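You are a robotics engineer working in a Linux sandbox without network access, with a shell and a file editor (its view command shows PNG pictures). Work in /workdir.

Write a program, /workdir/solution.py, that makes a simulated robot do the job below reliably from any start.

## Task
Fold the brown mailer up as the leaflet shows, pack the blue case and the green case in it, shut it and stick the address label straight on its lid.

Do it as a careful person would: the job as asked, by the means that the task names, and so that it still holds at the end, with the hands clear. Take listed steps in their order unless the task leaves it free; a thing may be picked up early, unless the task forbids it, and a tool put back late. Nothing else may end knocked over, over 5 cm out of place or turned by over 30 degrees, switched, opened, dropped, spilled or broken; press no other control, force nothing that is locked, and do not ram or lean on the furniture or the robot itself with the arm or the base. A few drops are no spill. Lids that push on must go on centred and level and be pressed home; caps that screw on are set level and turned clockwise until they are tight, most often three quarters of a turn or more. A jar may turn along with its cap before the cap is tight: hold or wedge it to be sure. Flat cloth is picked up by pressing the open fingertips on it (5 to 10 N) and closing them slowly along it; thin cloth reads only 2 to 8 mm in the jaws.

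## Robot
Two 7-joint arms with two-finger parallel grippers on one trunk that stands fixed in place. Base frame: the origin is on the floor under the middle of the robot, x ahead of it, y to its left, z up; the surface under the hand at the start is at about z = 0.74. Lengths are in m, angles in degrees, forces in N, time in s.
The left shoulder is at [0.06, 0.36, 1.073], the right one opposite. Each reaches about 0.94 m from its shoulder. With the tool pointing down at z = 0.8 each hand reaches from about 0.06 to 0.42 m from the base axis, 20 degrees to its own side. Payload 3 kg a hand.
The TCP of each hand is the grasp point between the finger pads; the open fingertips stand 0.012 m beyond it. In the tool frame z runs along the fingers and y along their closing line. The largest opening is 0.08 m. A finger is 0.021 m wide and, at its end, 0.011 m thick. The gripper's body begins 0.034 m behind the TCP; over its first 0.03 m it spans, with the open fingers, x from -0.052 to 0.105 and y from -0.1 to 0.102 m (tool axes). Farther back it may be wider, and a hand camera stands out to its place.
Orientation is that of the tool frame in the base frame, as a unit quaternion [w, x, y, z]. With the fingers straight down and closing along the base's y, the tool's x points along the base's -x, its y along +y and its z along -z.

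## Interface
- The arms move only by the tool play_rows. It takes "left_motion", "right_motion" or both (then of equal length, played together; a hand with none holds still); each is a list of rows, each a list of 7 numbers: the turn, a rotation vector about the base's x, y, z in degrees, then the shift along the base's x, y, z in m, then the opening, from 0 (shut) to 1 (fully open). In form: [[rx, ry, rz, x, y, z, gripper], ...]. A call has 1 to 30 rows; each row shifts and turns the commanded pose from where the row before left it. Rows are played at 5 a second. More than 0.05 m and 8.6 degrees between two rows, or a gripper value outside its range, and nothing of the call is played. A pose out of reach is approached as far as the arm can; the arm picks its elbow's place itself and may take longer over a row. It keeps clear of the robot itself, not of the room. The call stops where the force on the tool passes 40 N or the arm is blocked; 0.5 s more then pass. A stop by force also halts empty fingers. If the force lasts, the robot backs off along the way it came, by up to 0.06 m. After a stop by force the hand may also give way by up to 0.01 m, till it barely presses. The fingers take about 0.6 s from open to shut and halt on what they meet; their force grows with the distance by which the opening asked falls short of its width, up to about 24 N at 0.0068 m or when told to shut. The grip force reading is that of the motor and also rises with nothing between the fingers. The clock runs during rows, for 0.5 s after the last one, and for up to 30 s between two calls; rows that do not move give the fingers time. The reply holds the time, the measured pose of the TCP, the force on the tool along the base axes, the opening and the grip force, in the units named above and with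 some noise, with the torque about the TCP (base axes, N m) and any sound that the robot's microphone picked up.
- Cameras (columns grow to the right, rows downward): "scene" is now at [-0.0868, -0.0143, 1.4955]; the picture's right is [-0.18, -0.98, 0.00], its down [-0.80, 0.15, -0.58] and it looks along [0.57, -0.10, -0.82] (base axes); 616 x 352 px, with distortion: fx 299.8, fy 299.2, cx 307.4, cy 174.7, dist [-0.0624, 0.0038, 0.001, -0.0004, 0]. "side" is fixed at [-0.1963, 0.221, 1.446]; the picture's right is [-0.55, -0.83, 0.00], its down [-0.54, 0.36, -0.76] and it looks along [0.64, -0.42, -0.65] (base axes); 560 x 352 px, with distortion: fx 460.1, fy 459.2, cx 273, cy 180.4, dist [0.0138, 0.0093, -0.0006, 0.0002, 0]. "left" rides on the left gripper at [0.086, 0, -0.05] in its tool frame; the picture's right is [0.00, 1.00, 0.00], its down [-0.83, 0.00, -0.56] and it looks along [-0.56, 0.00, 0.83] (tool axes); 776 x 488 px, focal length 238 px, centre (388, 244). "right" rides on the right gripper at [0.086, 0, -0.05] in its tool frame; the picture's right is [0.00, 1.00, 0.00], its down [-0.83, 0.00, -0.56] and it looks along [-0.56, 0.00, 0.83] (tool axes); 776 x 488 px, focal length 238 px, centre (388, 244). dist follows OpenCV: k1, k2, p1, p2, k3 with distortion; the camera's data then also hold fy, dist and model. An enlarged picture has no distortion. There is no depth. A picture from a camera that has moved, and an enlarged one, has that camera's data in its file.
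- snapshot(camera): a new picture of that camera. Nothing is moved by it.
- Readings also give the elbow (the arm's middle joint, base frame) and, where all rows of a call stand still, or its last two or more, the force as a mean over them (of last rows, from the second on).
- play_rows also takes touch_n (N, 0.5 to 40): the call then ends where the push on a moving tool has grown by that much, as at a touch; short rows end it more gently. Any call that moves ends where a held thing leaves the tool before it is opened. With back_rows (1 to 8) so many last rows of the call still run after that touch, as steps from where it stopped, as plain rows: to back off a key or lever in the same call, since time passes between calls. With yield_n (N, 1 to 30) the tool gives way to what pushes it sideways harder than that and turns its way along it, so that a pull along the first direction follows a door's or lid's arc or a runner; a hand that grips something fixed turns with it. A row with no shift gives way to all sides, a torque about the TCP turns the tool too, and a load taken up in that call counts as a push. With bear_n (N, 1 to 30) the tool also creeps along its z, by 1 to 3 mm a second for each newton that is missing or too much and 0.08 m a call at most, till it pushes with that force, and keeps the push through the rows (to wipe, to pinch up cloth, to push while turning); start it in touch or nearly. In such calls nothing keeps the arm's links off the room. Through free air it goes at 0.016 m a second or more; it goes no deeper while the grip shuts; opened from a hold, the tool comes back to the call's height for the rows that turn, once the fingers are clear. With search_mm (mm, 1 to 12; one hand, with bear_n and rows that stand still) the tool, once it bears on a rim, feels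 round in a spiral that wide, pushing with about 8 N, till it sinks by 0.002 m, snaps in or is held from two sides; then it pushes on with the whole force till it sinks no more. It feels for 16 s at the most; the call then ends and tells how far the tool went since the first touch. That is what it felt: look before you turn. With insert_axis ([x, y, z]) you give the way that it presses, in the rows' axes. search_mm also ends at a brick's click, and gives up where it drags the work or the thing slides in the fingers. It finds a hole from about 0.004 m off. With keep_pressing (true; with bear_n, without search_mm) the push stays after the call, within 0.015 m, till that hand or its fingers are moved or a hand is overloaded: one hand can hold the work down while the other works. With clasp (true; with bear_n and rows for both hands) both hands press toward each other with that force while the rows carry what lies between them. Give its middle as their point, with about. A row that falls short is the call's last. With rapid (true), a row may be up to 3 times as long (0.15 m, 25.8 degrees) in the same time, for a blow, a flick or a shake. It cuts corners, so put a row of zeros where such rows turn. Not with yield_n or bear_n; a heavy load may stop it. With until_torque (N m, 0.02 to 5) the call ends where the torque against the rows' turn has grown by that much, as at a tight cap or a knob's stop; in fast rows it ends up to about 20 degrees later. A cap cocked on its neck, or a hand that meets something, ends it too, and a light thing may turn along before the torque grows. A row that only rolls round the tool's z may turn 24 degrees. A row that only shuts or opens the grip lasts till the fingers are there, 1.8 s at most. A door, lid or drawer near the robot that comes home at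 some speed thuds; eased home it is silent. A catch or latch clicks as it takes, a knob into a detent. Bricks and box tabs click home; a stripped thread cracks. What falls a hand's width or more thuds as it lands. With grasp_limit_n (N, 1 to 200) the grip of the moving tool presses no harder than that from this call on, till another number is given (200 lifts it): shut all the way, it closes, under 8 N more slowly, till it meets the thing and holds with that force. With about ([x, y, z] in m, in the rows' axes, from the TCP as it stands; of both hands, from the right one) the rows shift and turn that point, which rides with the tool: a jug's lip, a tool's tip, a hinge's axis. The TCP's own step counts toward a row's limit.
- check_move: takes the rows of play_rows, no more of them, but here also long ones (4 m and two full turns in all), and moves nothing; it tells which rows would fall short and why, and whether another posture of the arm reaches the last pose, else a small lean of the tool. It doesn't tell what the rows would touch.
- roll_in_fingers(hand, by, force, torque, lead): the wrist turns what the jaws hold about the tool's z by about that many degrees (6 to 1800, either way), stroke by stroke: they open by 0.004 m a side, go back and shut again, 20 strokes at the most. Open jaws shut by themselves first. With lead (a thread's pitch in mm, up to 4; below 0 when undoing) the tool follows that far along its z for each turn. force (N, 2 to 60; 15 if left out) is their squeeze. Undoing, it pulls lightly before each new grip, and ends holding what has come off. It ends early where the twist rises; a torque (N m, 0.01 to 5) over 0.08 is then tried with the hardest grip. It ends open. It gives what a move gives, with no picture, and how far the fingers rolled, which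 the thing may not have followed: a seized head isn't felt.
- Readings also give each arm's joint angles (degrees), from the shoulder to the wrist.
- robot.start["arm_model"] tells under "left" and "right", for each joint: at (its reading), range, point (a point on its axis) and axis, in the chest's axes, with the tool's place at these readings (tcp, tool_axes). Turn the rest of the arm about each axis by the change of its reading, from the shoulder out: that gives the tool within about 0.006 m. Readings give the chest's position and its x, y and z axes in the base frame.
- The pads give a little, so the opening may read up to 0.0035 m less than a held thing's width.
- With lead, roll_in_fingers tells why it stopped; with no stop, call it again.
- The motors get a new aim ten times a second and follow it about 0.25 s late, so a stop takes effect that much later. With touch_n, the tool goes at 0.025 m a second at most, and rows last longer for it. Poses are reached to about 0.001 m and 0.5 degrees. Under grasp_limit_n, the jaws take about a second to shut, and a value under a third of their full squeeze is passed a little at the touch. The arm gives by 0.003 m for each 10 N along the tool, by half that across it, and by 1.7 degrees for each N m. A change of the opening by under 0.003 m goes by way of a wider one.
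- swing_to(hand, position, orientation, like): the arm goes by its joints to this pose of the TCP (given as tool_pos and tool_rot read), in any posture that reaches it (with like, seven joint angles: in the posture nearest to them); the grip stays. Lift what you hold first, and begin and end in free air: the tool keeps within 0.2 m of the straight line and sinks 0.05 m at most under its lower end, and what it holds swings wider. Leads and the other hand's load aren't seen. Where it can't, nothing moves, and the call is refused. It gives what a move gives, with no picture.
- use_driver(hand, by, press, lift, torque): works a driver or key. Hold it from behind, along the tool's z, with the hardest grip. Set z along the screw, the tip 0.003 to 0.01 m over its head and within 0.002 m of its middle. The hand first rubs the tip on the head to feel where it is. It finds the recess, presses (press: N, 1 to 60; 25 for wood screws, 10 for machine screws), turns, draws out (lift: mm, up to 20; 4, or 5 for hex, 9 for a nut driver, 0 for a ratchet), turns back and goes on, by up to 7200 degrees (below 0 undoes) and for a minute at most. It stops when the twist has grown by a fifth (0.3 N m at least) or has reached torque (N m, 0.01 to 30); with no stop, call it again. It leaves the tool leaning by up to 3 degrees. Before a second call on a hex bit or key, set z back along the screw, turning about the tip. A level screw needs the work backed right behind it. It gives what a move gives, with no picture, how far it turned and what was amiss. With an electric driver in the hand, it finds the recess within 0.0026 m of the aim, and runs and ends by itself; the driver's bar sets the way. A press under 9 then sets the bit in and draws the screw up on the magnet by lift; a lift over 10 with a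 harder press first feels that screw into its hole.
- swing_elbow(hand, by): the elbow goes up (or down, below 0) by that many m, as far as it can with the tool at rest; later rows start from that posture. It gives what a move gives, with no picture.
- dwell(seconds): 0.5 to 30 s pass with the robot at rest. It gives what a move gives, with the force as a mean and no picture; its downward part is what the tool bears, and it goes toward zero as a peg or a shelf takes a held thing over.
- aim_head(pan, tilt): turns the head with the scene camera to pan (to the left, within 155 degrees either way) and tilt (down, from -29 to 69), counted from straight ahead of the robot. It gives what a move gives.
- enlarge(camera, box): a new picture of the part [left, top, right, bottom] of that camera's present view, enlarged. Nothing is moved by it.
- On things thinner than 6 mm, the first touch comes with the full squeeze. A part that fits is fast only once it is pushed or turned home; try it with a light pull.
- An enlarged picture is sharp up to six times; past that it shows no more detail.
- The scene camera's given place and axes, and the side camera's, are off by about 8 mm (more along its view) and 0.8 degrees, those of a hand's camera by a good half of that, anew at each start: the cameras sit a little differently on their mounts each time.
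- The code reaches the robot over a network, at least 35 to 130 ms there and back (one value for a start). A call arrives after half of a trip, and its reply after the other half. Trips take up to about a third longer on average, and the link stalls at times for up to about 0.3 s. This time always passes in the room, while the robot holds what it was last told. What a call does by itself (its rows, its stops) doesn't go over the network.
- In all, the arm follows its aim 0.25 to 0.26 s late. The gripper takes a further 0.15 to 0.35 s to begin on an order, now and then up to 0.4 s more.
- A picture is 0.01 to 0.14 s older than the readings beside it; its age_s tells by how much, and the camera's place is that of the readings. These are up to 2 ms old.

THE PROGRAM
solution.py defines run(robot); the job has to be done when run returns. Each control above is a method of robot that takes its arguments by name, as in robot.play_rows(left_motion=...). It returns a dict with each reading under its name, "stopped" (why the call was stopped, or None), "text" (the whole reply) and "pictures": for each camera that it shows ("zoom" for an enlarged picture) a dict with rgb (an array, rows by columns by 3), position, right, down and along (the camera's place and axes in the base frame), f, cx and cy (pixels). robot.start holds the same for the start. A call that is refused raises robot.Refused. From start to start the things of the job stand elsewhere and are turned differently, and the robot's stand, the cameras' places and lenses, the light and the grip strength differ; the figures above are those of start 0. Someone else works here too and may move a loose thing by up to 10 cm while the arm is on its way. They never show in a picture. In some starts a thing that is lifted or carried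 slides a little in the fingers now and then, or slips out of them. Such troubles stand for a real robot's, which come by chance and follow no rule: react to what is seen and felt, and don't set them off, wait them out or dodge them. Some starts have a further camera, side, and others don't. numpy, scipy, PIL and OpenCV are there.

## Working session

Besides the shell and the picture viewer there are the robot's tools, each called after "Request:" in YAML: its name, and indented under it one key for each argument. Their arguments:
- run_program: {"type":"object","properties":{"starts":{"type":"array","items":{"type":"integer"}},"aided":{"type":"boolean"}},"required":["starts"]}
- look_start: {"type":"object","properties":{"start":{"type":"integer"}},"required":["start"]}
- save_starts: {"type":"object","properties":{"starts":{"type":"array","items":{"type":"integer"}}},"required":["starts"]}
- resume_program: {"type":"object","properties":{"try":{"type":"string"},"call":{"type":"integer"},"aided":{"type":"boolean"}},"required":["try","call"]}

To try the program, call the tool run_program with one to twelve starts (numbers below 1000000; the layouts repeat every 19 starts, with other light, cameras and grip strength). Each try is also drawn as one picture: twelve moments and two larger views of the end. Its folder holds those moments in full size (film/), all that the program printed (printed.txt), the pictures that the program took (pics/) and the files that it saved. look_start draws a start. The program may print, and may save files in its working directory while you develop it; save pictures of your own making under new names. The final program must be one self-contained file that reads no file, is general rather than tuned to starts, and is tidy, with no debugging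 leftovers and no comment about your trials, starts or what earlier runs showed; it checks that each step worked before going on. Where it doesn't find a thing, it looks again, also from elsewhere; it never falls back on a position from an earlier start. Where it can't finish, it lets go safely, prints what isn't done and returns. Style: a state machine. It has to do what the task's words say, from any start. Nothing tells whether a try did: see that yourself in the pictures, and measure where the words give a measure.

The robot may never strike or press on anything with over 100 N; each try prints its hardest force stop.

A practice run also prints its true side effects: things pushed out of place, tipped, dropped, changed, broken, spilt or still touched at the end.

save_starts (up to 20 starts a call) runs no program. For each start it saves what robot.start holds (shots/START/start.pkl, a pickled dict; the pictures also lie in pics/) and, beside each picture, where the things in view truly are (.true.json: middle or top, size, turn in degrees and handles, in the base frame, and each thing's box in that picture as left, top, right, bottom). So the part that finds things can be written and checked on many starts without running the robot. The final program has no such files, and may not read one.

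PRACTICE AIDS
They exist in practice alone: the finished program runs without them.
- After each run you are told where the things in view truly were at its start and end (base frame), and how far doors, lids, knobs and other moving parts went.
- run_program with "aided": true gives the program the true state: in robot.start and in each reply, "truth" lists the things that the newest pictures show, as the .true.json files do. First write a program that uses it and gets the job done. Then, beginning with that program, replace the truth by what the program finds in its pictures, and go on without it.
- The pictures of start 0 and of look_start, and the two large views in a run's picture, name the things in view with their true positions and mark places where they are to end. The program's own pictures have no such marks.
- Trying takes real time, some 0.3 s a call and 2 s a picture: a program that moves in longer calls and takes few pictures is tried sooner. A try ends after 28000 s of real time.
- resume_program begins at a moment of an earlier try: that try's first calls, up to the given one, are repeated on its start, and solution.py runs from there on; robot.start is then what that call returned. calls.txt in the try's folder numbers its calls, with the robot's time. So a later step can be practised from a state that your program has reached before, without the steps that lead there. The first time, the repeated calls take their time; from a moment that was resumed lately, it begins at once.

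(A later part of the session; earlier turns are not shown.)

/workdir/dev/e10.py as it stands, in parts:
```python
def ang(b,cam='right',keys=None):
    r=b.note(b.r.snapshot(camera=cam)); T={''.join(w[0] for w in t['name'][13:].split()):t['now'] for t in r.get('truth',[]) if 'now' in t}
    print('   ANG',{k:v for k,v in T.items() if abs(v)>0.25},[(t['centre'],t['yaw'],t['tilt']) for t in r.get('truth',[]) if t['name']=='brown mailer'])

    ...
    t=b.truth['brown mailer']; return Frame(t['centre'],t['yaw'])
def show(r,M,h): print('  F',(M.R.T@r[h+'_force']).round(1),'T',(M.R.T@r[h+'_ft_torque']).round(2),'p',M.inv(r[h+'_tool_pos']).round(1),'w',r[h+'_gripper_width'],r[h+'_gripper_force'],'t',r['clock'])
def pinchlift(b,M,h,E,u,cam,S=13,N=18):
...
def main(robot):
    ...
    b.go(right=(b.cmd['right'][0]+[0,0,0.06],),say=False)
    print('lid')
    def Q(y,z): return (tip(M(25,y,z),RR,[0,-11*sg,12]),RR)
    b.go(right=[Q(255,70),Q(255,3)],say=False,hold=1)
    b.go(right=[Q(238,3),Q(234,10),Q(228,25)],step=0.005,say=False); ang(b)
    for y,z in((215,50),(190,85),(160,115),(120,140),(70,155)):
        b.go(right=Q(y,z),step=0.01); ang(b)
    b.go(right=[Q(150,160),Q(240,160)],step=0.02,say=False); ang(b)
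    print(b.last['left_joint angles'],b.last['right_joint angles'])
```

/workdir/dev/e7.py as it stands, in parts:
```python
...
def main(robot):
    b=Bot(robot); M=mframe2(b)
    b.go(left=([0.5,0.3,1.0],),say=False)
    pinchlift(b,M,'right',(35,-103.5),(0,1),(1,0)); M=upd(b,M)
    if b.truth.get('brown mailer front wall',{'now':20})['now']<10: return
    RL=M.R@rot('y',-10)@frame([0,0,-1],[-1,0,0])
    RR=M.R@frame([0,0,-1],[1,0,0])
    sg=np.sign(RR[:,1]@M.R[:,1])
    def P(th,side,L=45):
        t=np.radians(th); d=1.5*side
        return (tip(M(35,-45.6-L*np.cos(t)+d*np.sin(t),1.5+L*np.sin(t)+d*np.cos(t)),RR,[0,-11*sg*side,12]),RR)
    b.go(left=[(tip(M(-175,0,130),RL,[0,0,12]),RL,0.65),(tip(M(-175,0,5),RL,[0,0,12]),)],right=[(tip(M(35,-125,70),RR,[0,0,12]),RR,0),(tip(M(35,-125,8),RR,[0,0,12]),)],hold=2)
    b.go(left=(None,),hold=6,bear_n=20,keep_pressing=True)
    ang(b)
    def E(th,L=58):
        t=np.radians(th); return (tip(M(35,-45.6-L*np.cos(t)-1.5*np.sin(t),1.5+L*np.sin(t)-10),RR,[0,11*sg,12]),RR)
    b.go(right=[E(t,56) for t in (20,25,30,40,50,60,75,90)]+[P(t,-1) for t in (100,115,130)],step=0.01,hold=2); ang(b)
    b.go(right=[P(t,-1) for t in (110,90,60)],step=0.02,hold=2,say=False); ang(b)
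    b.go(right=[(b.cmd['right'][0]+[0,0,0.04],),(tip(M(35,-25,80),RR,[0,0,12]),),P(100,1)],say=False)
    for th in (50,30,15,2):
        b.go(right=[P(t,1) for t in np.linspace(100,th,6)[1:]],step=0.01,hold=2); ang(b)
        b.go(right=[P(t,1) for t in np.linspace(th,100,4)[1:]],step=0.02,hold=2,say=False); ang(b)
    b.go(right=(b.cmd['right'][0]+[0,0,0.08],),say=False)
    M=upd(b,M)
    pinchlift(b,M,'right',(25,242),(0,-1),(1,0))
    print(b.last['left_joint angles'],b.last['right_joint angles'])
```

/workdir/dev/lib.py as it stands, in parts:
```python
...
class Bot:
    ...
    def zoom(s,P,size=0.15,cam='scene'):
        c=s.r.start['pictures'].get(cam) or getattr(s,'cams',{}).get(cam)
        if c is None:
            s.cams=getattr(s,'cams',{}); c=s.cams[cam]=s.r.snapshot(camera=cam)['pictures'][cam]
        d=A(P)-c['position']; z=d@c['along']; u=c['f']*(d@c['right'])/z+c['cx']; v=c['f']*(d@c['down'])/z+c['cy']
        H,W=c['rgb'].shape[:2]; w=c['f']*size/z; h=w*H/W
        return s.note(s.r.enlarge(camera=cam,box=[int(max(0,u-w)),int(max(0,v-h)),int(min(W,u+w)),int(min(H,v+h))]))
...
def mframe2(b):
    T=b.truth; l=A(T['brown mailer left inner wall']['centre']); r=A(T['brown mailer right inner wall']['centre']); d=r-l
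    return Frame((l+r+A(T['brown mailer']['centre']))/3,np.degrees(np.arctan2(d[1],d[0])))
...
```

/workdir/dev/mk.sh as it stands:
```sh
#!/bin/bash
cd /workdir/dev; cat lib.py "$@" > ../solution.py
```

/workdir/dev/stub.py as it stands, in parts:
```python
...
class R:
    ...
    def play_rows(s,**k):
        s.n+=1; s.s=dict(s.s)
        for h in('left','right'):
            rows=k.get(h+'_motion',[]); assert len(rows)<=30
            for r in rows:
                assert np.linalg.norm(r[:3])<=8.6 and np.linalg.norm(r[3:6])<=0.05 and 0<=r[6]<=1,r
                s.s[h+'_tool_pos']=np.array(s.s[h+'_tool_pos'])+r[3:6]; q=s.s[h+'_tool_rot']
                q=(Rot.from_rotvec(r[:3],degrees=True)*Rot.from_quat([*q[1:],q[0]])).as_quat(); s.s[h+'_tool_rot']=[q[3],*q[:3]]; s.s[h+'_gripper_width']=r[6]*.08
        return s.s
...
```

View /tmp/m.png

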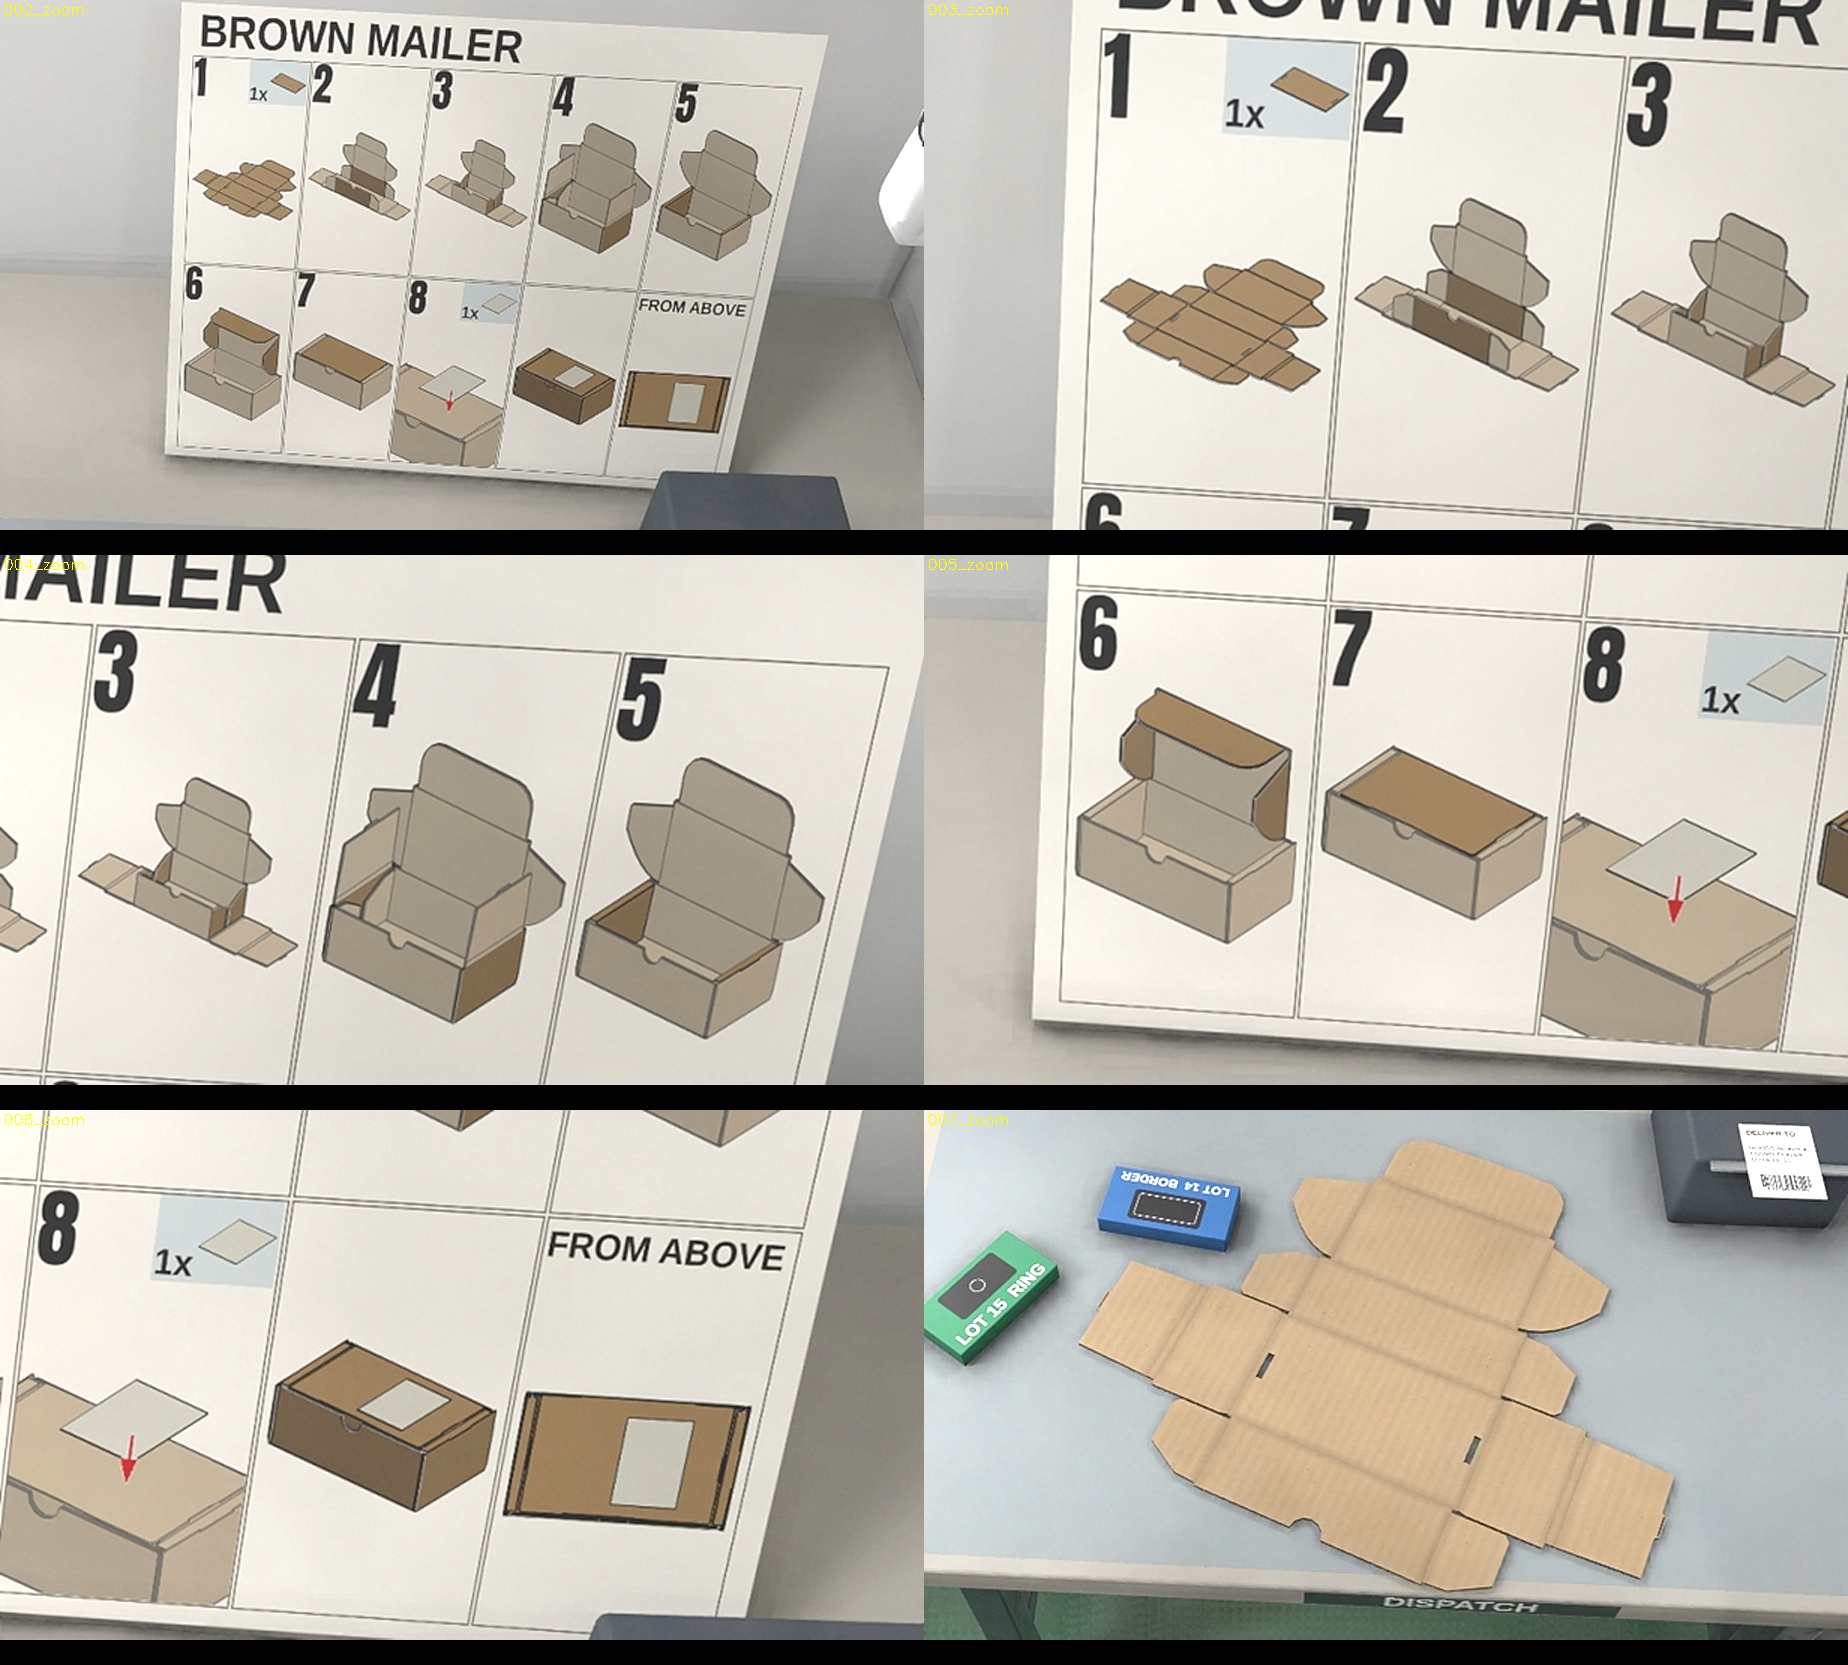

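```bash
cd /workdir
cat > dev/mock.py <<'EOF'
"""Offline mock: blank with plastic creases + two floating compliant hands, robot-like API."""
import numpy as np, mujoco, cv2, ast
from scipy.spatial.transform import Rotation as Rot
A=np.array
def arc(cx,cy,r,a0,a1,n=4): return [(cx+r*np.cos(a),cy+r*np.sin(a)) for a in np.radians(np.linspace(a0,a1,n))]
def rect(x0,x1,y0,y1): return [(x0,y0),(x1,y0),(x1,y1),(x0,y1)]
P={}  # name: parent, pivot, axis, polys, crease length
P['base']=(None,None,None,[rect(-74.5,74.5,-45.6,45.6)]+[[(s*x,y) for x,y in q] for s in(1,-1) for q in(rect(74.5,83.2,11,45.6),rect(74.5,83.2,-45.6,-11),rect(79.5,83.2,-11,11))],0)
P['fw']=('base',(0,-45.6),(-1,0),[rect(-80,-11,-103.5,-45.6),rect(11,80,-103.5,-45.6),rect(-11,11,-93,-45.6)],160)
P['bw']=('base',(0,45.6),(1,0),[rect(-80,80,45.6,103.6)],160)
P['lid']=('bw',(0,103.6),(1,0),[rect(-72,72,103.6,191.2)],144)
P['tuck']=('lid',(0,191.2),(1,0),[[(-67.5,191.2),(67.5,191.2)]+arc(47.5,222,20,0,90)+arc(-47.5,222,20,90,180)],135)
for s,n in((1,'r'),(-1,'l')):
    m=lambda q:[(s*x,y) for x,y in q]
    ear=[(80,49),(121,49),(121,86),(97,101.5),(80,101.5)]
    P[n+'fe']=('fw',(s*80,-75),(0,-s),[m([(x,-y) for x,y in ear])],52)
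    P[n+'be']=('bw',(s*80,75),(0,-s),[m(ear)],52)
    P[n+'ow']=('base',(s*83.2,0),(0,-s),[m(rect(83.2,141.3,-46.5,46.5))],91)
    P[n+'wt']=(n+'ow',(s*141.3,0),(0,-s),[m(rect(141.3,148,-42.5,42.5))],85)
    P[n+'iw']=(n+'wt',(s*148,0),(0,-s),[m([(148,-42.3),(204.5,-39.5),(204.5,39.5),(148,42.3)]),m(rect(204.5,207.5,-9,9))],85)
    P[n+'w']=('lid',(s*72,145),(0,-s),[m([(72,106),(88,111),(103,121),(114,132),(121,143),(121,167),(72,184)])],78)
FULL={'fw':'front wall','bw':'back wall','lid':'lid','tuck':'tuck flap'}
for n,w in(('r','right'),('l','left')): FULL.update({n+'fe':w+' front ear',n+'be':w+' back ear',n+'ow':w+' outer wall',n+'wt':w+' wall top',n+'iw':w+' inner wall',n+'w':w+' lid wing'})
SETX=[0,6,12,21,31,40,58,88,113,132,141,147,180,400]; SETY=[0,0,3,7,12,17,28,45,59,72,78,83,108,320]
MX=[0,6,12,21,40,88,147,400]; MY=[0,.042,.065,.095,.135,.185,.23,.26]
def vs(v): return ' '.join('%.6f'%x for x in np.ravel(v))
def build(c,yaw,edge,cases):
    meshes=[]
    def mesh(v): meshes.append('<mesh name="m%d" vertex="%s"/>'%(len(meshes),vs(A(v)/1000))); return 'm%d'%(len(meshes)-1)
    def panel(n):
        par,piv,ax,polys,L=P[n]
        s='<body name="%s" %s>'%(n,'pos="%f %f 0.7415" euler="0 0 %f"'%(c[0],c[1],yaw) if par is None else '')
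        s+='<joint type="free" damping="0.00002"/>' if par is None else '<joint name="%s" pos="%s" axis="%s" armature="0.00001" damping="%f" range="-170 178"/>'%(n,vs(A([*piv,0])/1000),vs([*ax,0]),L*1e-5)
        for i,q in enumerate(polys): s+='<geom name="%s.%d" type="mesh" mesh="%s" density="150" friction="0.45" rgba=".8 .6 .38 1"/>'%(n,i,mesh([(x,y,z) for x,y in q for z in(-1.5,1.5)]))
        return s+''.join(panel(k) for k in P if P[k][0]==n)+'</body>'
    def hand(h,y):
        g=lambda n,v,col,mu=.85:'<geom name="%s.%s" type="mesh" mesh="%s" mass="0" priority="1" friction="%f .004" condim="4" rgba="%s 1"/>'%(h,n,mesh(v),mu,col)
        box=lambda x,y,z:[(a,b,c_) for a in x for b in y for c_ in z]
        s='<body name="%s" pos="0.45 %f 1.02" quat="0 0 1 0" gravcomp="1"><joint type="free"/><inertial pos="0 0 0" mass="3" diaginertia=".03 .03 .03"/>'%(h,y)
        s+=g('body',[(a*t,b*w,z) for t,w,z in((14,98,-34),(20,102,-40),(23,102,-60),(27,100,-85),(27,80,-110)) for a in(1,-1) for b in(1,-1)],'.9 .9 .9',.6)
        s+=g('block',box((-52,-20),(-13,13),(-46,-83)),'.6 .6 .9',.6)
        Rc=Rot.from_euler('y',-34,degrees=True).as_matrix()
        s+=g('cam',A(box((-12.5,12.5),(-12.5,12.5),(-12.5,12.5)))@Rc.T+[95,0,-67],'.9 .3 .3',.6)
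        s+=g('stick',[(x,b,z+d) for x,z in((30,-97),(85,-72)) for b in(-6,6) for d in(-5,5)],'.5 .3 .3',.6)
        s+=g('link7',[(x,y_,z) for x,y_ in arc(0,0,45,0,330,12) for z in(-110,-260)],'.8 .8 .8',.6)
        for k in(1,-1):
            s+='<body name="%s%d" gravcomp="1"><joint name="%s%d" type="slide" axis="0 %d 0" range="0 .04" damping="60" armature=".5"/><inertial pos="0 0 0" mass=".05" diaginertia="1e-5 1e-5 1e-5"/>'%(h,k,h,k,k)
            s+=g('fin%d'%k,[(a*t,k*y_,z) for t,ys,z in((8.75,(1.2,11),12),(10.5,(1.5,25),-23),(10.5,(1.5,26),-36)) for a in(1,-1) for y_ in ys],'.35 .35 .35')
            s+=g('pad%d'%k,box((-8.5,8.5),(0,8*k),(-6,11.2)),'.15 .15 .15')+'</body>'
        return s+'</body>'
    body=panel('base')+hand('left',.25)+hand('right',-.3)
    for i,(x,y,a) in enumerate(cases): body+='<body name="case%d" pos="%f %f .748" euler="0 0 %f"><freejoint/><geom name="case%d." type="box" size=".049 .026 .008" mass=".05" friction=".45" rgba="%s 1"/></body>'%(i,x,y,a,i,('.2 .3 .9','.2 .8 .4')[i])
    ex=''.join('<exclude body1="%s1" body2="%s-1"/>'%(h,h) for h in('left','right'))+'<exclude body1="row" body2="riw"/><exclude body1="low" body2="liw"/>'*0
    eq=''.join('<joint joint1="%s1" joint2="%s-1" solref=".002 1" solimp=".999 .9999 .001"/>'%(h,h) for h in('left','right'))
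    return mujoco.MjModel.from_xml_string('''<mujoco><option timestep="0.001" integrator="implicitfast" cone="elliptic" impratio="10"/>
<default><geom solref=".003 1" solimp=".98 .995 .001"/></default><asset>%s</asset><worldbody>
<geom name="table." type="box" size=".4 .9 .02" pos="%f 0 .72" priority="1" friction=".3" rgba=".55 .62 .66 1"/>%s</worldbody><contact>%s</contact><equality>%s</equality></mujoco>'''%(''.join(meshes),edge+.4,body,ex,eq))
class Mock:
    class Refused(Exception): pass
    def __init__(s,c=(.5,0),yaw=-90,edge=.35,cases=(),law='plateau',seed=0,sets=None,gain=1):
        s.m=m=build(c,yaw,edge,cases); s.d=d=mujoco.MjData(m); s.rng=np.random.default_rng(seed); s.law=law; s.nc=len(cases)
        s.J=[n for n in P if n!='base']; s.jid=A([m.joint(n).id for n in s.J]); s.qa=m.jnt_qposadr[s.jid]; s.L=A([P[n][4] for n in s.J])/160*gain
        s.peak=np.zeros(len(s.J))+6.; s.rest=np.zeros(len(s.J)); s.latch={'r':False,'l':False}
        for n,v in (sets or {}).items():
            i=s.J.index(n); s.rest[i]=v; s.peak[i]=max(6,np.interp(abs(v),SETY[1:],SETX[1:])); d.qpos[s.qa[i]]=np.radians(v)
        s.H={}
        for h in('left','right'):
            b=m.body(h); da=m.jnt_dofadr[b.jntadr[0]]; m.dof_damping[da:da+3]=170; m.dof_damping[da+3:da+6]=2
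            f=[m.joint(h+k).id for k in('1','-1')]; d.qpos[m.jnt_qposadr[f]]=.04
            s.H[h]=dict(b=b.id,da=da,qa=m.jnt_qposadr[b.jntadr[0]],fq=m.jnt_qposadr[f],fd=m.jnt_dofadr[f],g=1.,lim=24.,keep=False,F=np.zeros(3),T=np.zeros(3),gf=0,off=np.zeros(3))
        mujoco.mj_forward(m,d)
        for h,H in s.H.items(): H['p'],H['R']=s.pose(h); H['ap'],H['aR']=s.pose(h)
        s.frames=[]; s.film=0; s.touch={}; s.sounds=[]; s.hi=np.zeros(len(s.J)); s.view=dict(); s.maxF=0
        s.step(.3); s.start=s.reply(None); s.start['arm_model']=ast.literal_eval(open('/workdir/runs/002_start4/printed.txt').read().split('\n')[1]); s.start['pictures']={}
    def pose(s,h): b=s.H[h]['b']; return s.d.xpos[b].copy(),s.d.xmat[b].reshape(3,3).copy()
    def creases(s):
        th=np.degrees(s.d.qpos[s.qa]); s.hi=np.maximum(s.hi,th)
        s.peak=np.maximum(s.peak,abs(th)); e=s.peak-np.interp(s.peak,SETX,SETY)
        s.rest=np.clip(s.rest,th-e,th+e)
        k=np.interp(s.peak,MX,MY)/e if s.law=='plateau' else .0045+0*e
        s.m.jnt_stiffness[s.jid]=k*s.L*57.3; s.m.qpos_spring[s.qa]=np.radians(s.rest)
        d=s.d; b=s.m.body('base').id; Rb=d.xmat[b].reshape(3,3); d.xfrc_applied[b]=0
        for n,sg in(('r',1),('l',-1)):
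            i=s.m.body(n+'iw').id; p=d.xpos[i]+d.xmat[i].reshape(3,3)@[sg*.206,0,0]; q=Rb.T@(p-d.xpos[b]); e_=A([sg*.0765,0,0])-q
            if not s.latch[n] and np.linalg.norm(e_)<.003: s.latch[n]=True; s.sounds.append('a click')
            if s.latch[n]:
                F=Rb@e_*1500; d.xfrc_applied[i]=[*F,*np.cross(p-d.xipos[i],F)]; d.xfrc_applied[b]-=[*F,*np.cross(p-d.xipos[b],F)]
    def step(s,T,fn=None):
        m,d=s.m,s.d; n=max(1,int(round(T/.004))); e=np.zeros(3); q=np.zeros(4); q2=np.zeros(4)
        for i in range(n):
            if fn: fn((i+1)/n)
            for h,H in s.H.items():
                p,R=s.pose(h); H['ap']+=(H['p']-H['ap'])*.03; mujoco.mju_mat2Quat(q,(H['R']@H['aR'].T).ravel()); mujoco.mju_quat2Vel(e,q,1)
                mujoco.mju_axisAngle2Quat(q2,e/(np.linalg.norm(e)+1e-12),np.linalg.norm(e)*.03); M=np.zeros(9); mujoco.mju_quat2Mat(M,q2); H['aR']=M.reshape(3,3)@H['aR']
                mujoco.mju_mat2Quat(q,(H['aR']@R.T).ravel()); mujoco.mju_quat2Vel(e,q,1)
                F=2600*(H['ap']+H['off']-p); Tq=34*e; d.xfrc_applied[H['b']]=[*F,*Tq]; v=d.qvel[H['da']:H['da']+6]
                H['F']=H['F']*.8+.2*(170*v[:3]-F); H['T']=H['T']*.8+.2*(2*R@v[3:]-Tq)
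                w=d.qpos[H['fq']].sum(); H['gf']=np.clip((H['g']*.08-w)*3500,-H['lim'],24); d.qfrc_applied[H['fd']]=H['gf']; m.dof_damping[H['fd']]=300
            s.creases()
            for _ in range(2): mujoco.mj_step(m,d,2); s.creases() if any(s.latch.values()) else None
            if i%10==0:
                f=np.zeros(6)
                for j in range(d.ncon):
                    a,b=sorted([m.geom(int(g)).name for g in d.contact[j].geom],key=lambda x:not x.startswith(('left','right')))
                    if a.startswith(('left','right')):
                        mujoco.mj_contactForce(m,d,j,f); k=a[0].upper()+a.split('.')[1][:3]+'-'+(b if b.startswith(('left','right')) else b.split('.')[0]); s.touch[k]=max(s.touch.get(k,0),f[0])
            if s.film and d.time>=s.nextf: s.nextf+=s.film; s.shot()
    def ang(s): return dict(zip(s.J,np.degrees(s.d.qpos[s.qa])))
    def truth(s):
        b=s.m.body('base').id; R=s.d.xmat[b].reshape(3,3)
        T=[dict(name='brown mailer',centre=s.d.xpos[b].tolist(),yaw=np.degrees(np.arctan2(R[1,0],R[0,0])),tilt=np.degrees(np.arccos(min(1,R[2,2]))),exact=True)]
        for i in range(s.nc):
            b=s.m.body('case%d'%i).id; R=s.d.xmat[b].reshape(3,3); T.append(dict(name='case',centre=s.d.xpos[b].tolist(),yaw=np.degrees(np.arctan2(R[1,0],R[0,0]))))
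        return T+[dict(name='brown mailer '+FULL[n],now=a) for n,a in s.ang().items()]
    def reply(s,stopped):
        r=dict(clock=round(s.d.time,1),stopped=stopped,text='\n'.join('sound: '+x for x in s.sounds),truth=s.truth(),pictures={}); s.sounds=[]
        r['chest position']=[0,0,1.0723]; r['chest axes']=np.eye(3).tolist()
        for h,H in s.H.items():
            p,R=s.pose(h); q=Rot.from_matrix(R).as_quat()
            r.update({h+'_tool_pos':p-H['off'],h+'_tool_rot':[q[3],*q[:3]],h+'_force':H['F'].copy(),h+'_ft_torque':H['T'].copy(),h+'_gripper_width':s.d.qpos[H['fq']].sum(),h+'_gripper_force':abs(H['gf']),h+'_joint angles':s.start['arm_model'][h]['at'] if hasattr(s,'start') else [0,0,0,120,0,50,0]})
        return r
    def reset(s,h): H=s.H[h]; H['p'],H['R']=s.pose(h); H['p']=H['p']-H['off']; H['keep']=False
    def play_rows(s,left_motion=None,right_motion=None,touch_n=None,bear_n=None,keep_pressing=False,grasp_limit_n=None,rapid=False):
        rows={h:A(v,float) for h,v in(('left',left_motion),('right',right_motion)) if v is not None}; N=len(next(iter(rows.values()))); assert N<=30; stop=None
        for h,v in rows.items():
            assert (np.linalg.norm(v[:,:3],axis=1)<=8.6).all() and (np.linalg.norm(v[:,3:6],axis=1)<=.05).all() and (v[:,6]>=0).all() and (v[:,6]<=1).all()
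            if s.H[h]['keep']: s.reset(h)
            if grasp_limit_n: s.H[h]['lim']=min(24,grasp_limit_n)
        F0={h:s.H[h]['F'].copy() for h in rows}
        for i in range(N):
            T=max(.2,max(np.linalg.norm(v[i,3:6]) for v in rows.values())/.025) if touch_n else .2
            for h,v in rows.items():
                if not v[i,:6].any() and abs(v[i,6]-s.H[h]['g'])>.04: T=max(T,.9)
            n=int(round(T/.04))
            for k in range(n):
                for h,v in rows.items():
                    H=s.H[h]; H['p']=H['p']+v[i,3:6]/n; H['R']=Rot.from_rotvec(v[i,:3]/n,degrees=True).as_matrix()@H['R']; H['g']=v[i,6]
                    if bear_n: z=H['R'][:,2]; H['p']=H['p']+z*np.clip((bear_n+H['F']@z)*.001,-.02,.02)*.04
                    if touch_n and np.linalg.norm(H['F']-F0[h])>touch_n: stop='touch'
                for H in s.H.values():
                    s.maxF=max(s.maxF,np.linalg.norm(H['F']))
                    if np.linalg.norm(H['F'])>40: stop='force'
                if stop: break
                s.step(.04)
            if stop: break
        if stop:
            for h in s.H:
                if stop=='force' or not s.H[h]['keep']: s.reset(h)
        s.step(.5); r=s.reply(stop)
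        if bear_n:
            for h in rows:
                if keep_pressing: s.H[h]['keep']=True
                else: s.reset(h)
        return r
    def dwell(s,seconds): s.step(seconds); return s.reply(None)
    def swing_to(s,hand,position,orientation,like=None):
        H=s.H[hand]; s.d.qpos[H['qa']:H['qa']+7]=[*position,*orientation]; mujoco.mj_forward(s.m,s.d); H['p'],H['R']=s.pose(hand); H['ap'],H['aR']=s.pose(hand); H['keep']=False; s.step(.1); return s.reply(None)
    def snapshot(s,camera): return dict(truth=s.truth(),pictures={},text='',stopped=None)
    enlarge=lambda s,camera,box:s.snapshot(camera)
    def log(s,t=''):
        a=s.ang(); T=s.truth()[0]
        print('%-10s t=%.0f'%(t,s.d.time),' '.join('%s=%.0f%s'%(n,a[n],'(%.0f)'%h if h>a[n]+6 else '') for n,h in zip(s.J,s.hi) if abs(a[n])>1.5 or h>8),'| at %.1f %.1f z%.1f yaw%.1f tilt%.0f'%(*(A(T['centre'])*1000-[500,0,741.5]),T['yaw']+90,T['tilt']),'latch' *sum(s.latch.values()),'|',' '.join('%s:%.0f'%kv for kv in s.touch.items() if kv[1]>.15))
        s.touch={}; s.hi=np.degrees(s.d.qpos[s.qa])
    def roll(s,dt,**view): s.film=dt; s.nextf=s.d.time; s.view=view
    def shot(s,**kw):
        v=dict(az=-25,el=25,at=(.52,0,.81),size=.42,W=300,Hh=230); v.update(s.view); v.update(kw); W,Hh=v['W'],v['Hh']
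        az,el=np.radians([v['az'],v['el']]); f=A([np.cos(el)*np.cos(az),-np.cos(el)*np.sin(az),-np.sin(el)]); r=np.cross(f,[0,0,1]); r/=np.linalg.norm(r); dn=np.cross(f,r); D=1.5
        u,w=np.meshgrid((np.arange(W)-W/2)/W*v['size']/D,(np.arange(Hh)-Hh/2)/W*v['size']/D); V=(f+u[...,None]*r+w[...,None]*dn).reshape(-1,3); V/=np.linalg.norm(V,axis=1)[:,None]
        g=np.zeros(len(V),np.int32); dist=np.zeros(len(V)); nr=np.zeros(len(V)*3)
        mujoco.mj_multiRay(s.m,s.d,A(v['at'])-D*f,V.ravel(),None,1,-1,g,dist,nr,len(V),5)
        sh=.45+.55*abs(nr.reshape(-1,3)@A([-.5,.3,.81])); im=(s.m.geom_rgba[g,2::-1]*sh[:,None]*255*(g>=0)[:,None]).reshape(Hh,W,3); bid=s.m.geom_bodyid[g].reshape(Hh,W)
        im[1:][bid[1:]!=bid[:-1]]*=.4; im[:,1:][bid[:,1:]!=bid[:,:-1]]*=.4; im=im.astype('u1').copy(); cv2.putText(im,'%.1f'%s.d.time,(2,12),0,.45,(0,255,255),1); s.frames.append(im)
    def save(s,cols=5,path='/tmp/m.png'):
        F=s.frames+[s.frames[0]*0]*(-len(s.frames)%cols); cv2.imwrite(path,np.vstack([np.hstack(F[i:i+cols]) for i in range(0,len(F),cols)]))
if __name__=='__main__':
    import time
    t=time.time(); r=Mock(sets=dict(fw=80,bw=80,rfe=90,rbe=90,riw=20)); r.step(1); print(time.time()-t); r.log(); t=time.time(); r.shot(size=.8); r.shot(az=60); print(time.time()-t); r.save(2)
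EOF
python dev/mock.py
```

```text
0.6544961929321289
           t=1 fw=80 bw=79 rfe=90 rbe=90 riw=20 | at 0.0 -0.0 z0.0 yaw0.0 tilt0  | 
0.13034510612487793
```

```bash
cd /workdir; cat > dev/core.py <<'EOF'
from dataclasses import dataclass

import cv2
import numpy as np
from scipy.optimize import least_squares
from scipy.spatial.transform import Rotation

MM = 1e-3
UP = np.array([0.0, 0.0, 1.0])
HANDS = ("left", "right")
FULL_OPENING = 80.0
TIP = 12.0      # mm from the TCP to the fingertips
FINGER = 11.0   # mm, thickness of a fingertip


class Trouble(Exception):
    """A step did not go as it should."""


# ---------------------------------------------------------------- geometry

def vec(*values):
    return np.array(values, float)


def unit(v):
    return np.asarray(v, float) / np.linalg.norm(v)


def cos(degrees):
    return np.cos(np.radians(degrees))


def sin(degrees):
    return np.sin(np.radians(degrees))


def wrap(degrees, period=360):
    return (degrees + period / 2) % period - period / 2


def turn(axis, degrees):
    return Rotation.from_rotvec(unit(axis) * degrees, degrees=True).as_matrix()


def turn_between(start, end):
    return Rotation.from_matrix(end @ start.T).as_rotvec(degrees=True)


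@dataclass
class Pose:
    """A hand: its TCP (m), its axes and its opening (mm)."""
    p: np.ndarray
    R: np.ndarray
    width: float

    def shifted(self, by):
        return Pose(self.p + by, self.R, self.width)

    def raised(self, mm):
        return self.shifted(UP * mm * MM)

    def backed(self, mm):
        return self.shifted(-self.R[:, 2] * mm * MM)

    def opened(self, width):
        return Pose(self.p, self.R, width)

    def turned(self, axis, degrees, about):
        R = turn(axis, degrees)
        return Pose(about + R @ (self.p - about), R @ self.R, self.width)


@dataclass
class Site:
    """Axes on the table, in mm. With side = -1, x is mirrored, so one path serves both ends of the mailer."""
    origin: np.ndarray
    yaw: float
    side: int = 1

    def facing(self, side):
        return Site(self.origin, self.yaw, side)

    def vector(self, v):
        return turn(UP, self.yaw) @ (np.asarray(v, float) * [self.side, 1, 1])

    def point(self, at):
        return self.origin + self.vector(at) * MM

    def components(self, v):
        return (turn(UP, self.yaw).T @ v) * [self.side, 1, 1]

    def local(self, p):
        return self.components(p - self.origin) / MM

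    def grip(self, at, along, camera, width, toward=None, by=0.0):
        """The pose with the fingers along `along` and the fingertips' middle at `at`.

        With `toward`, it is the point `by` mm to that side on the closing line that lies at `at`.
        """
        z = unit(self.vector(along))
        y = unit(np.cross(z, self.vector(camera)))
        p = self.point(at) - z * TIP * MM
        if toward is not None:
            p = p - y * np.sign(y @ self.vector(toward)) * by * MM
        return Pose(p, np.column_stack([np.cross(y, z), y, z]), width)


DOWN, FRONT, BACK, INWARD, OUTWARD = vec(0, 0, -1), vec(0, -1, 0), vec(0, 1, 0), vec(-1, 0, 0), vec(1, 0, 0)


def leaning(toward, degrees):
    """The fingers' direction for a hand that leans over to that side."""
    return DOWN * cos(degrees) - unit(toward) * sin(degrees)


def hand_at(side):
    return "right" if side > 0 else "left"


# ---------------------------------------------------------------- motion

class Hands:
    """Plays paths of poses and keeps track of what each hand was last told."""

    def __init__(self, robot):
        self.robot = robot
        self.reply = robot.start if "left_tool_pos" in robot.start else robot.dwell(seconds=0.5)
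        self.aim = {hand: self.measured(hand) for hand in HANDS}
        self.heard = ""

    def measured(self, hand):
        w, x, y, z = self.reply[hand + "_tool_rot"]
        return Pose(np.array(self.reply[hand + "_tool_pos"]), Rotation.from_quat([x, y, z, w]).as_matrix(),
                    self.width(hand))

    def width(self, hand):
        return float(np.clip(self.reply[hand + "_gripper_width"] / MM, 0, FULL_OPENING))

    def force(self, hand):
        return np.array(self.reply[hand + "_force"])

    def torque(self, hand):
        return np.array(self.reply[hand + "_ft_torque"])

    def take_over(self, hand):
        self.aim[hand] = self.measured(hand).opened(self.aim[hand].width)

    def rows(self, hand, path, step, swing):
        """Cuts a path into rows of at most `step` mm and `swing` degrees."""
        rows, last = [], self.aim[hand]
        for pose in path:
            spin, shift = turn_between(last.R, pose.R), pose.p - last.p
            count = max(1, int(np.ceil(max(np.linalg.norm(shift) / MM / step, np.linalg.norm(spin) / swing) - 1e-6)))
            rows += [[*spin / count, *shift / count, np.clip(pose.width / FULL_OPENING, 0, 1)]] * count
            last = pose
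        return [[float(value) for value in row] for row in rows]

    def play(self, paths, step=45, swing=8, rest=0, **options):
        """Plays one path a hand. Returns why it was stopped, or None."""
        rows = {hand: self.rows(hand, path, step, swing) for hand, path in paths.items()}
        count = max(len(own) for own in rows.values()) + rest
        for own in rows.values():
            own += [[0.0] * 6 + own[-1][6:]] * (count - len(own))
        for first in range(0, count, 30):
            part = {hand: own[first:first + 30] for hand, own in rows.items()}
            self.reply = self.robot.play_rows(**{hand + "_motion": own for hand, own in part.items()}, **options)
            self.heard += self.reply["text"]
            for hand, own in part.items():
                for row in own:
                    aim = self.aim[hand]
                    self.aim[hand] = Pose(aim.p + row[3:6], Rotation.from_rotvec(row[:3], degrees=True).as_matrix() @ aim.R,
                                          row[6] * FULL_OPENING)
            short = "out of reach" in self.reply["text"]
            if self.reply["stopped"] or short:
                for hand in HANDS:
                    self.take_over(hand)
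                return self.reply["stopped"] or "out of reach"
            if "bear_n" in options:
                for hand in rows:
                    self.take_over(hand)
        return None

    def move(self, hand, *path, **options):
        """Plays a path that has to run to its end."""
        stopped = self.play({hand: path}, **options)
        if stopped:
            raise Trouble(f"the {hand} hand was stopped: {stopped}")

    def bear(self, hand, newtons, rest=3, **options):
        self.move(hand, self.aim[hand], rest=rest, bear_n=newtons, **options)
EOF
cat > dev/t1.py <<'EOF'
import sys; sys.path.insert(0,'/workdir/dev')
from mock import Mock
exec(open('/workdir/dev/core.py').read())
np.set_printoptions(precision=1,suppress=True)
def site(r):
    t=r.truth()[0]; return Site(vec(*t['centre'][:2],.74),t['yaw'])
def jump(H,h,pose):
    q=Rotation.from_matrix(pose.R).as_quat(); H.reply=H.robot.swing_to(h,pose.p,[q[3],*q[:3]]); H.aim[h]=Pose(pose.p,pose.R,H.aim[h].width); H.move(h,pose)
def hold_flap(H,S,x=165,w=60):
    h=hand_at(S.side); p=S.grip((x,0,4),DOWN,FRONT,w)
    jump(H,h,p.raised(60)); H.move(h,p,rest=1); H.bear(h,4); H.bear(h,24,rest=12,keep_pressing=True)
EOF
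cat > dev/t2.py <<'EOF'
exec(open('/workdir/dev/t1.py').read())
def roll(H,S,r):
    h=hand_at(S.side); Y=-8
    def at(x,z,w,lean=0): return S.grip((x,Y,z),leaning(OUTWARD,lean),FRONT,w,INWARD,w/2+FINGER)
    jump(H,h,at(214,60,0)); H.move(h,at(214,2,0),rest=1)
    path=[at(83.2+R*cos(a)+o*sin(a)*0,1.5+R*sin(a)-d,0) for a,R,d,o in((5,121,9,0),(9,120,9,0),(15,119,9,0),(25,118,10,0),(40,117,11,0),(55,116,12,0),(70,115,13,0),(85,114,14,0))]
    H.move(h,*path,step=10); r.log('up')
    x,z=83.2+114*cos(85),1.5+114*sin(85)-14
    H.move(h,*[at(x-1.5*i,z,6.5*i,2*i) for i in range(1,9)]); r.log('open')
    def on(a,rr=44): return 76.5+rr*cos(a)+2*sin(a),59.6+rr*sin(a)-2*cos(a)
    H.move(h,*[at(*on(a),52,l) for a,l in((105,16),(120,16),(135,16),(150,16),(165,16),(180,14))],step=10); r.log('flat')
    H.move(h,*[at(x,z,52,l) for x,z,l in((31,50,10),(28,40,5),(25,30,0),(24,24,0))],step=5); r.log('down')
    H.move(h,*[S.grip((x,Y,24),DOWN,FRONT,w) for x,w in((65,45),(68,38),(72,31),(75,24),(78,17),(80,10),(80,0))],rest=3); r.log('shut'); print(H.width(h))
    H.move(h,H.aim[h].opened(25),H.aim[h].opened(25).raised(80)); r.log('off')
if __name__=='__main__':
    r=Mock(sets=dict(fw=80,bw=80,lid=8,tuck=15,rfe=90,rbe=90,lfe=90,lbe=90,riw=6,rwt=6,liw=6,lwt=6)); H=Hands(r); S=site(r)
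    hold_flap(H,S.facing(-1),135); r.log('hold'); r.roll(1.0,az=0,el=12,size=.5)
    roll(H,S,r); r.save(6)
EOF
time python dev/t2.py
```

```text
hold       t=7 fw=80 bw=80 lid=8 tuck=15 rfe=90 rbe=90 rwt=6 riw=6 lfe=91 lbe=91 | at -0.1 -0.2 z0.0 yaw-0.0 tilt0  | Lfin-liw:7 Lfin-lfe:7 Lfin-lbe:7 Lbod-lfe:5 Lbod-lbe:5
up         t=14 fw=80 bw=80 lid=8 tuck=15 rfe=90 rbe=90 row=57 rwt=32 riw=27 lfe=94 lbe=93 | at -0.1 1.3 z0.0 yaw-0.0 tilt0  | Lbod-lfe:6 Lfin-lfe:2 Lbod-lbe:6 Lfin-lbe:2 Lfin-liw:7 Rfin-riw:6 Lfin-low:1
open       t=16 fw=81 bw=80 lid=8 tuck=15 rfe=90 rbe=90 row=62 rwt=34 riw=28 lfe=94 lbe=93 | at -0.1 1.3 z0.0 yaw-0.0 tilt0  | Lbod-lfe:5 Lfin-lfe:0 Lbod-lbe:5 Lfin-lbe:1 Rfin-riw:1 Lfin-low:3 Lfin-liw:7
flat       t=19 fw=81 bw=80 lid=8 tuck=15 rfe=90 rbe=90 row=84 rwt=62 riw=40 lfe=94 lbe=94 | at -0.1 1.3 z-0.0 yaw-0.0 tilt0  | Lbod-lfe:3 Lfin-lfe:0 Lbod-lbe:3 Lfin-lbe:0 Rfin-riw:1 Lfin-low:4 Lfin-liw:6
down       t=21 fw=81 bw=80 lid=8 tuck=15 rfe=89 rbe=89 row=88 rwt=72 riw=62 lfe=93 lbe=93 | at -0.1 2.1 z-0.0 yaw-0.1 tilt0  | Lbod-lfe:2 Lfin-lfe:1 Lbod-lbe:2 Lfin-lbe:1 Rfin-riw:1 Lfin-low:6 Lfin-liw:9 Rpad-riw:1 Lbod-right.body:12
shut       t=24 fw=87 bw=87 lid=5 tuck=15 rfe=89 rbe=89 row=89 rwt=90 riw=92(115) lfe=97 lbe=97 low=2 lw=-8(0) | at -0.1 0.5 z3.0 yaw-0.0 tilt2 latch | Lbod-lfe:2 Lfin-lfe:1 Lbod-lbe:2 Lfin-lbe:1 Rpad-riw:20 Lfin-low:7 Lfin-liw:8 Lbod-right.body:10 Rpad-row:18 Lblo-lw:1
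8.707617196661694
off        t=26 fw=86 bw=86 lid=8 tuck=15 rfe=90 rbe=90 row=89 rwt=82(90) riw=97 lfe=94 lbe=94 | at -0.1 0.5 z0.0 yaw-0.0 tilt0 latch | Lblo-lw:1 Rpad-riw:5 Lfin-low:6 Lfin-liw:6 Lfin-lfe:0 Rlin-tuck:0 Lfin-lbe:0 Rblo-tuck:0
real	0m33.129s
user	0m32.271s
sys	0m0.385s
```

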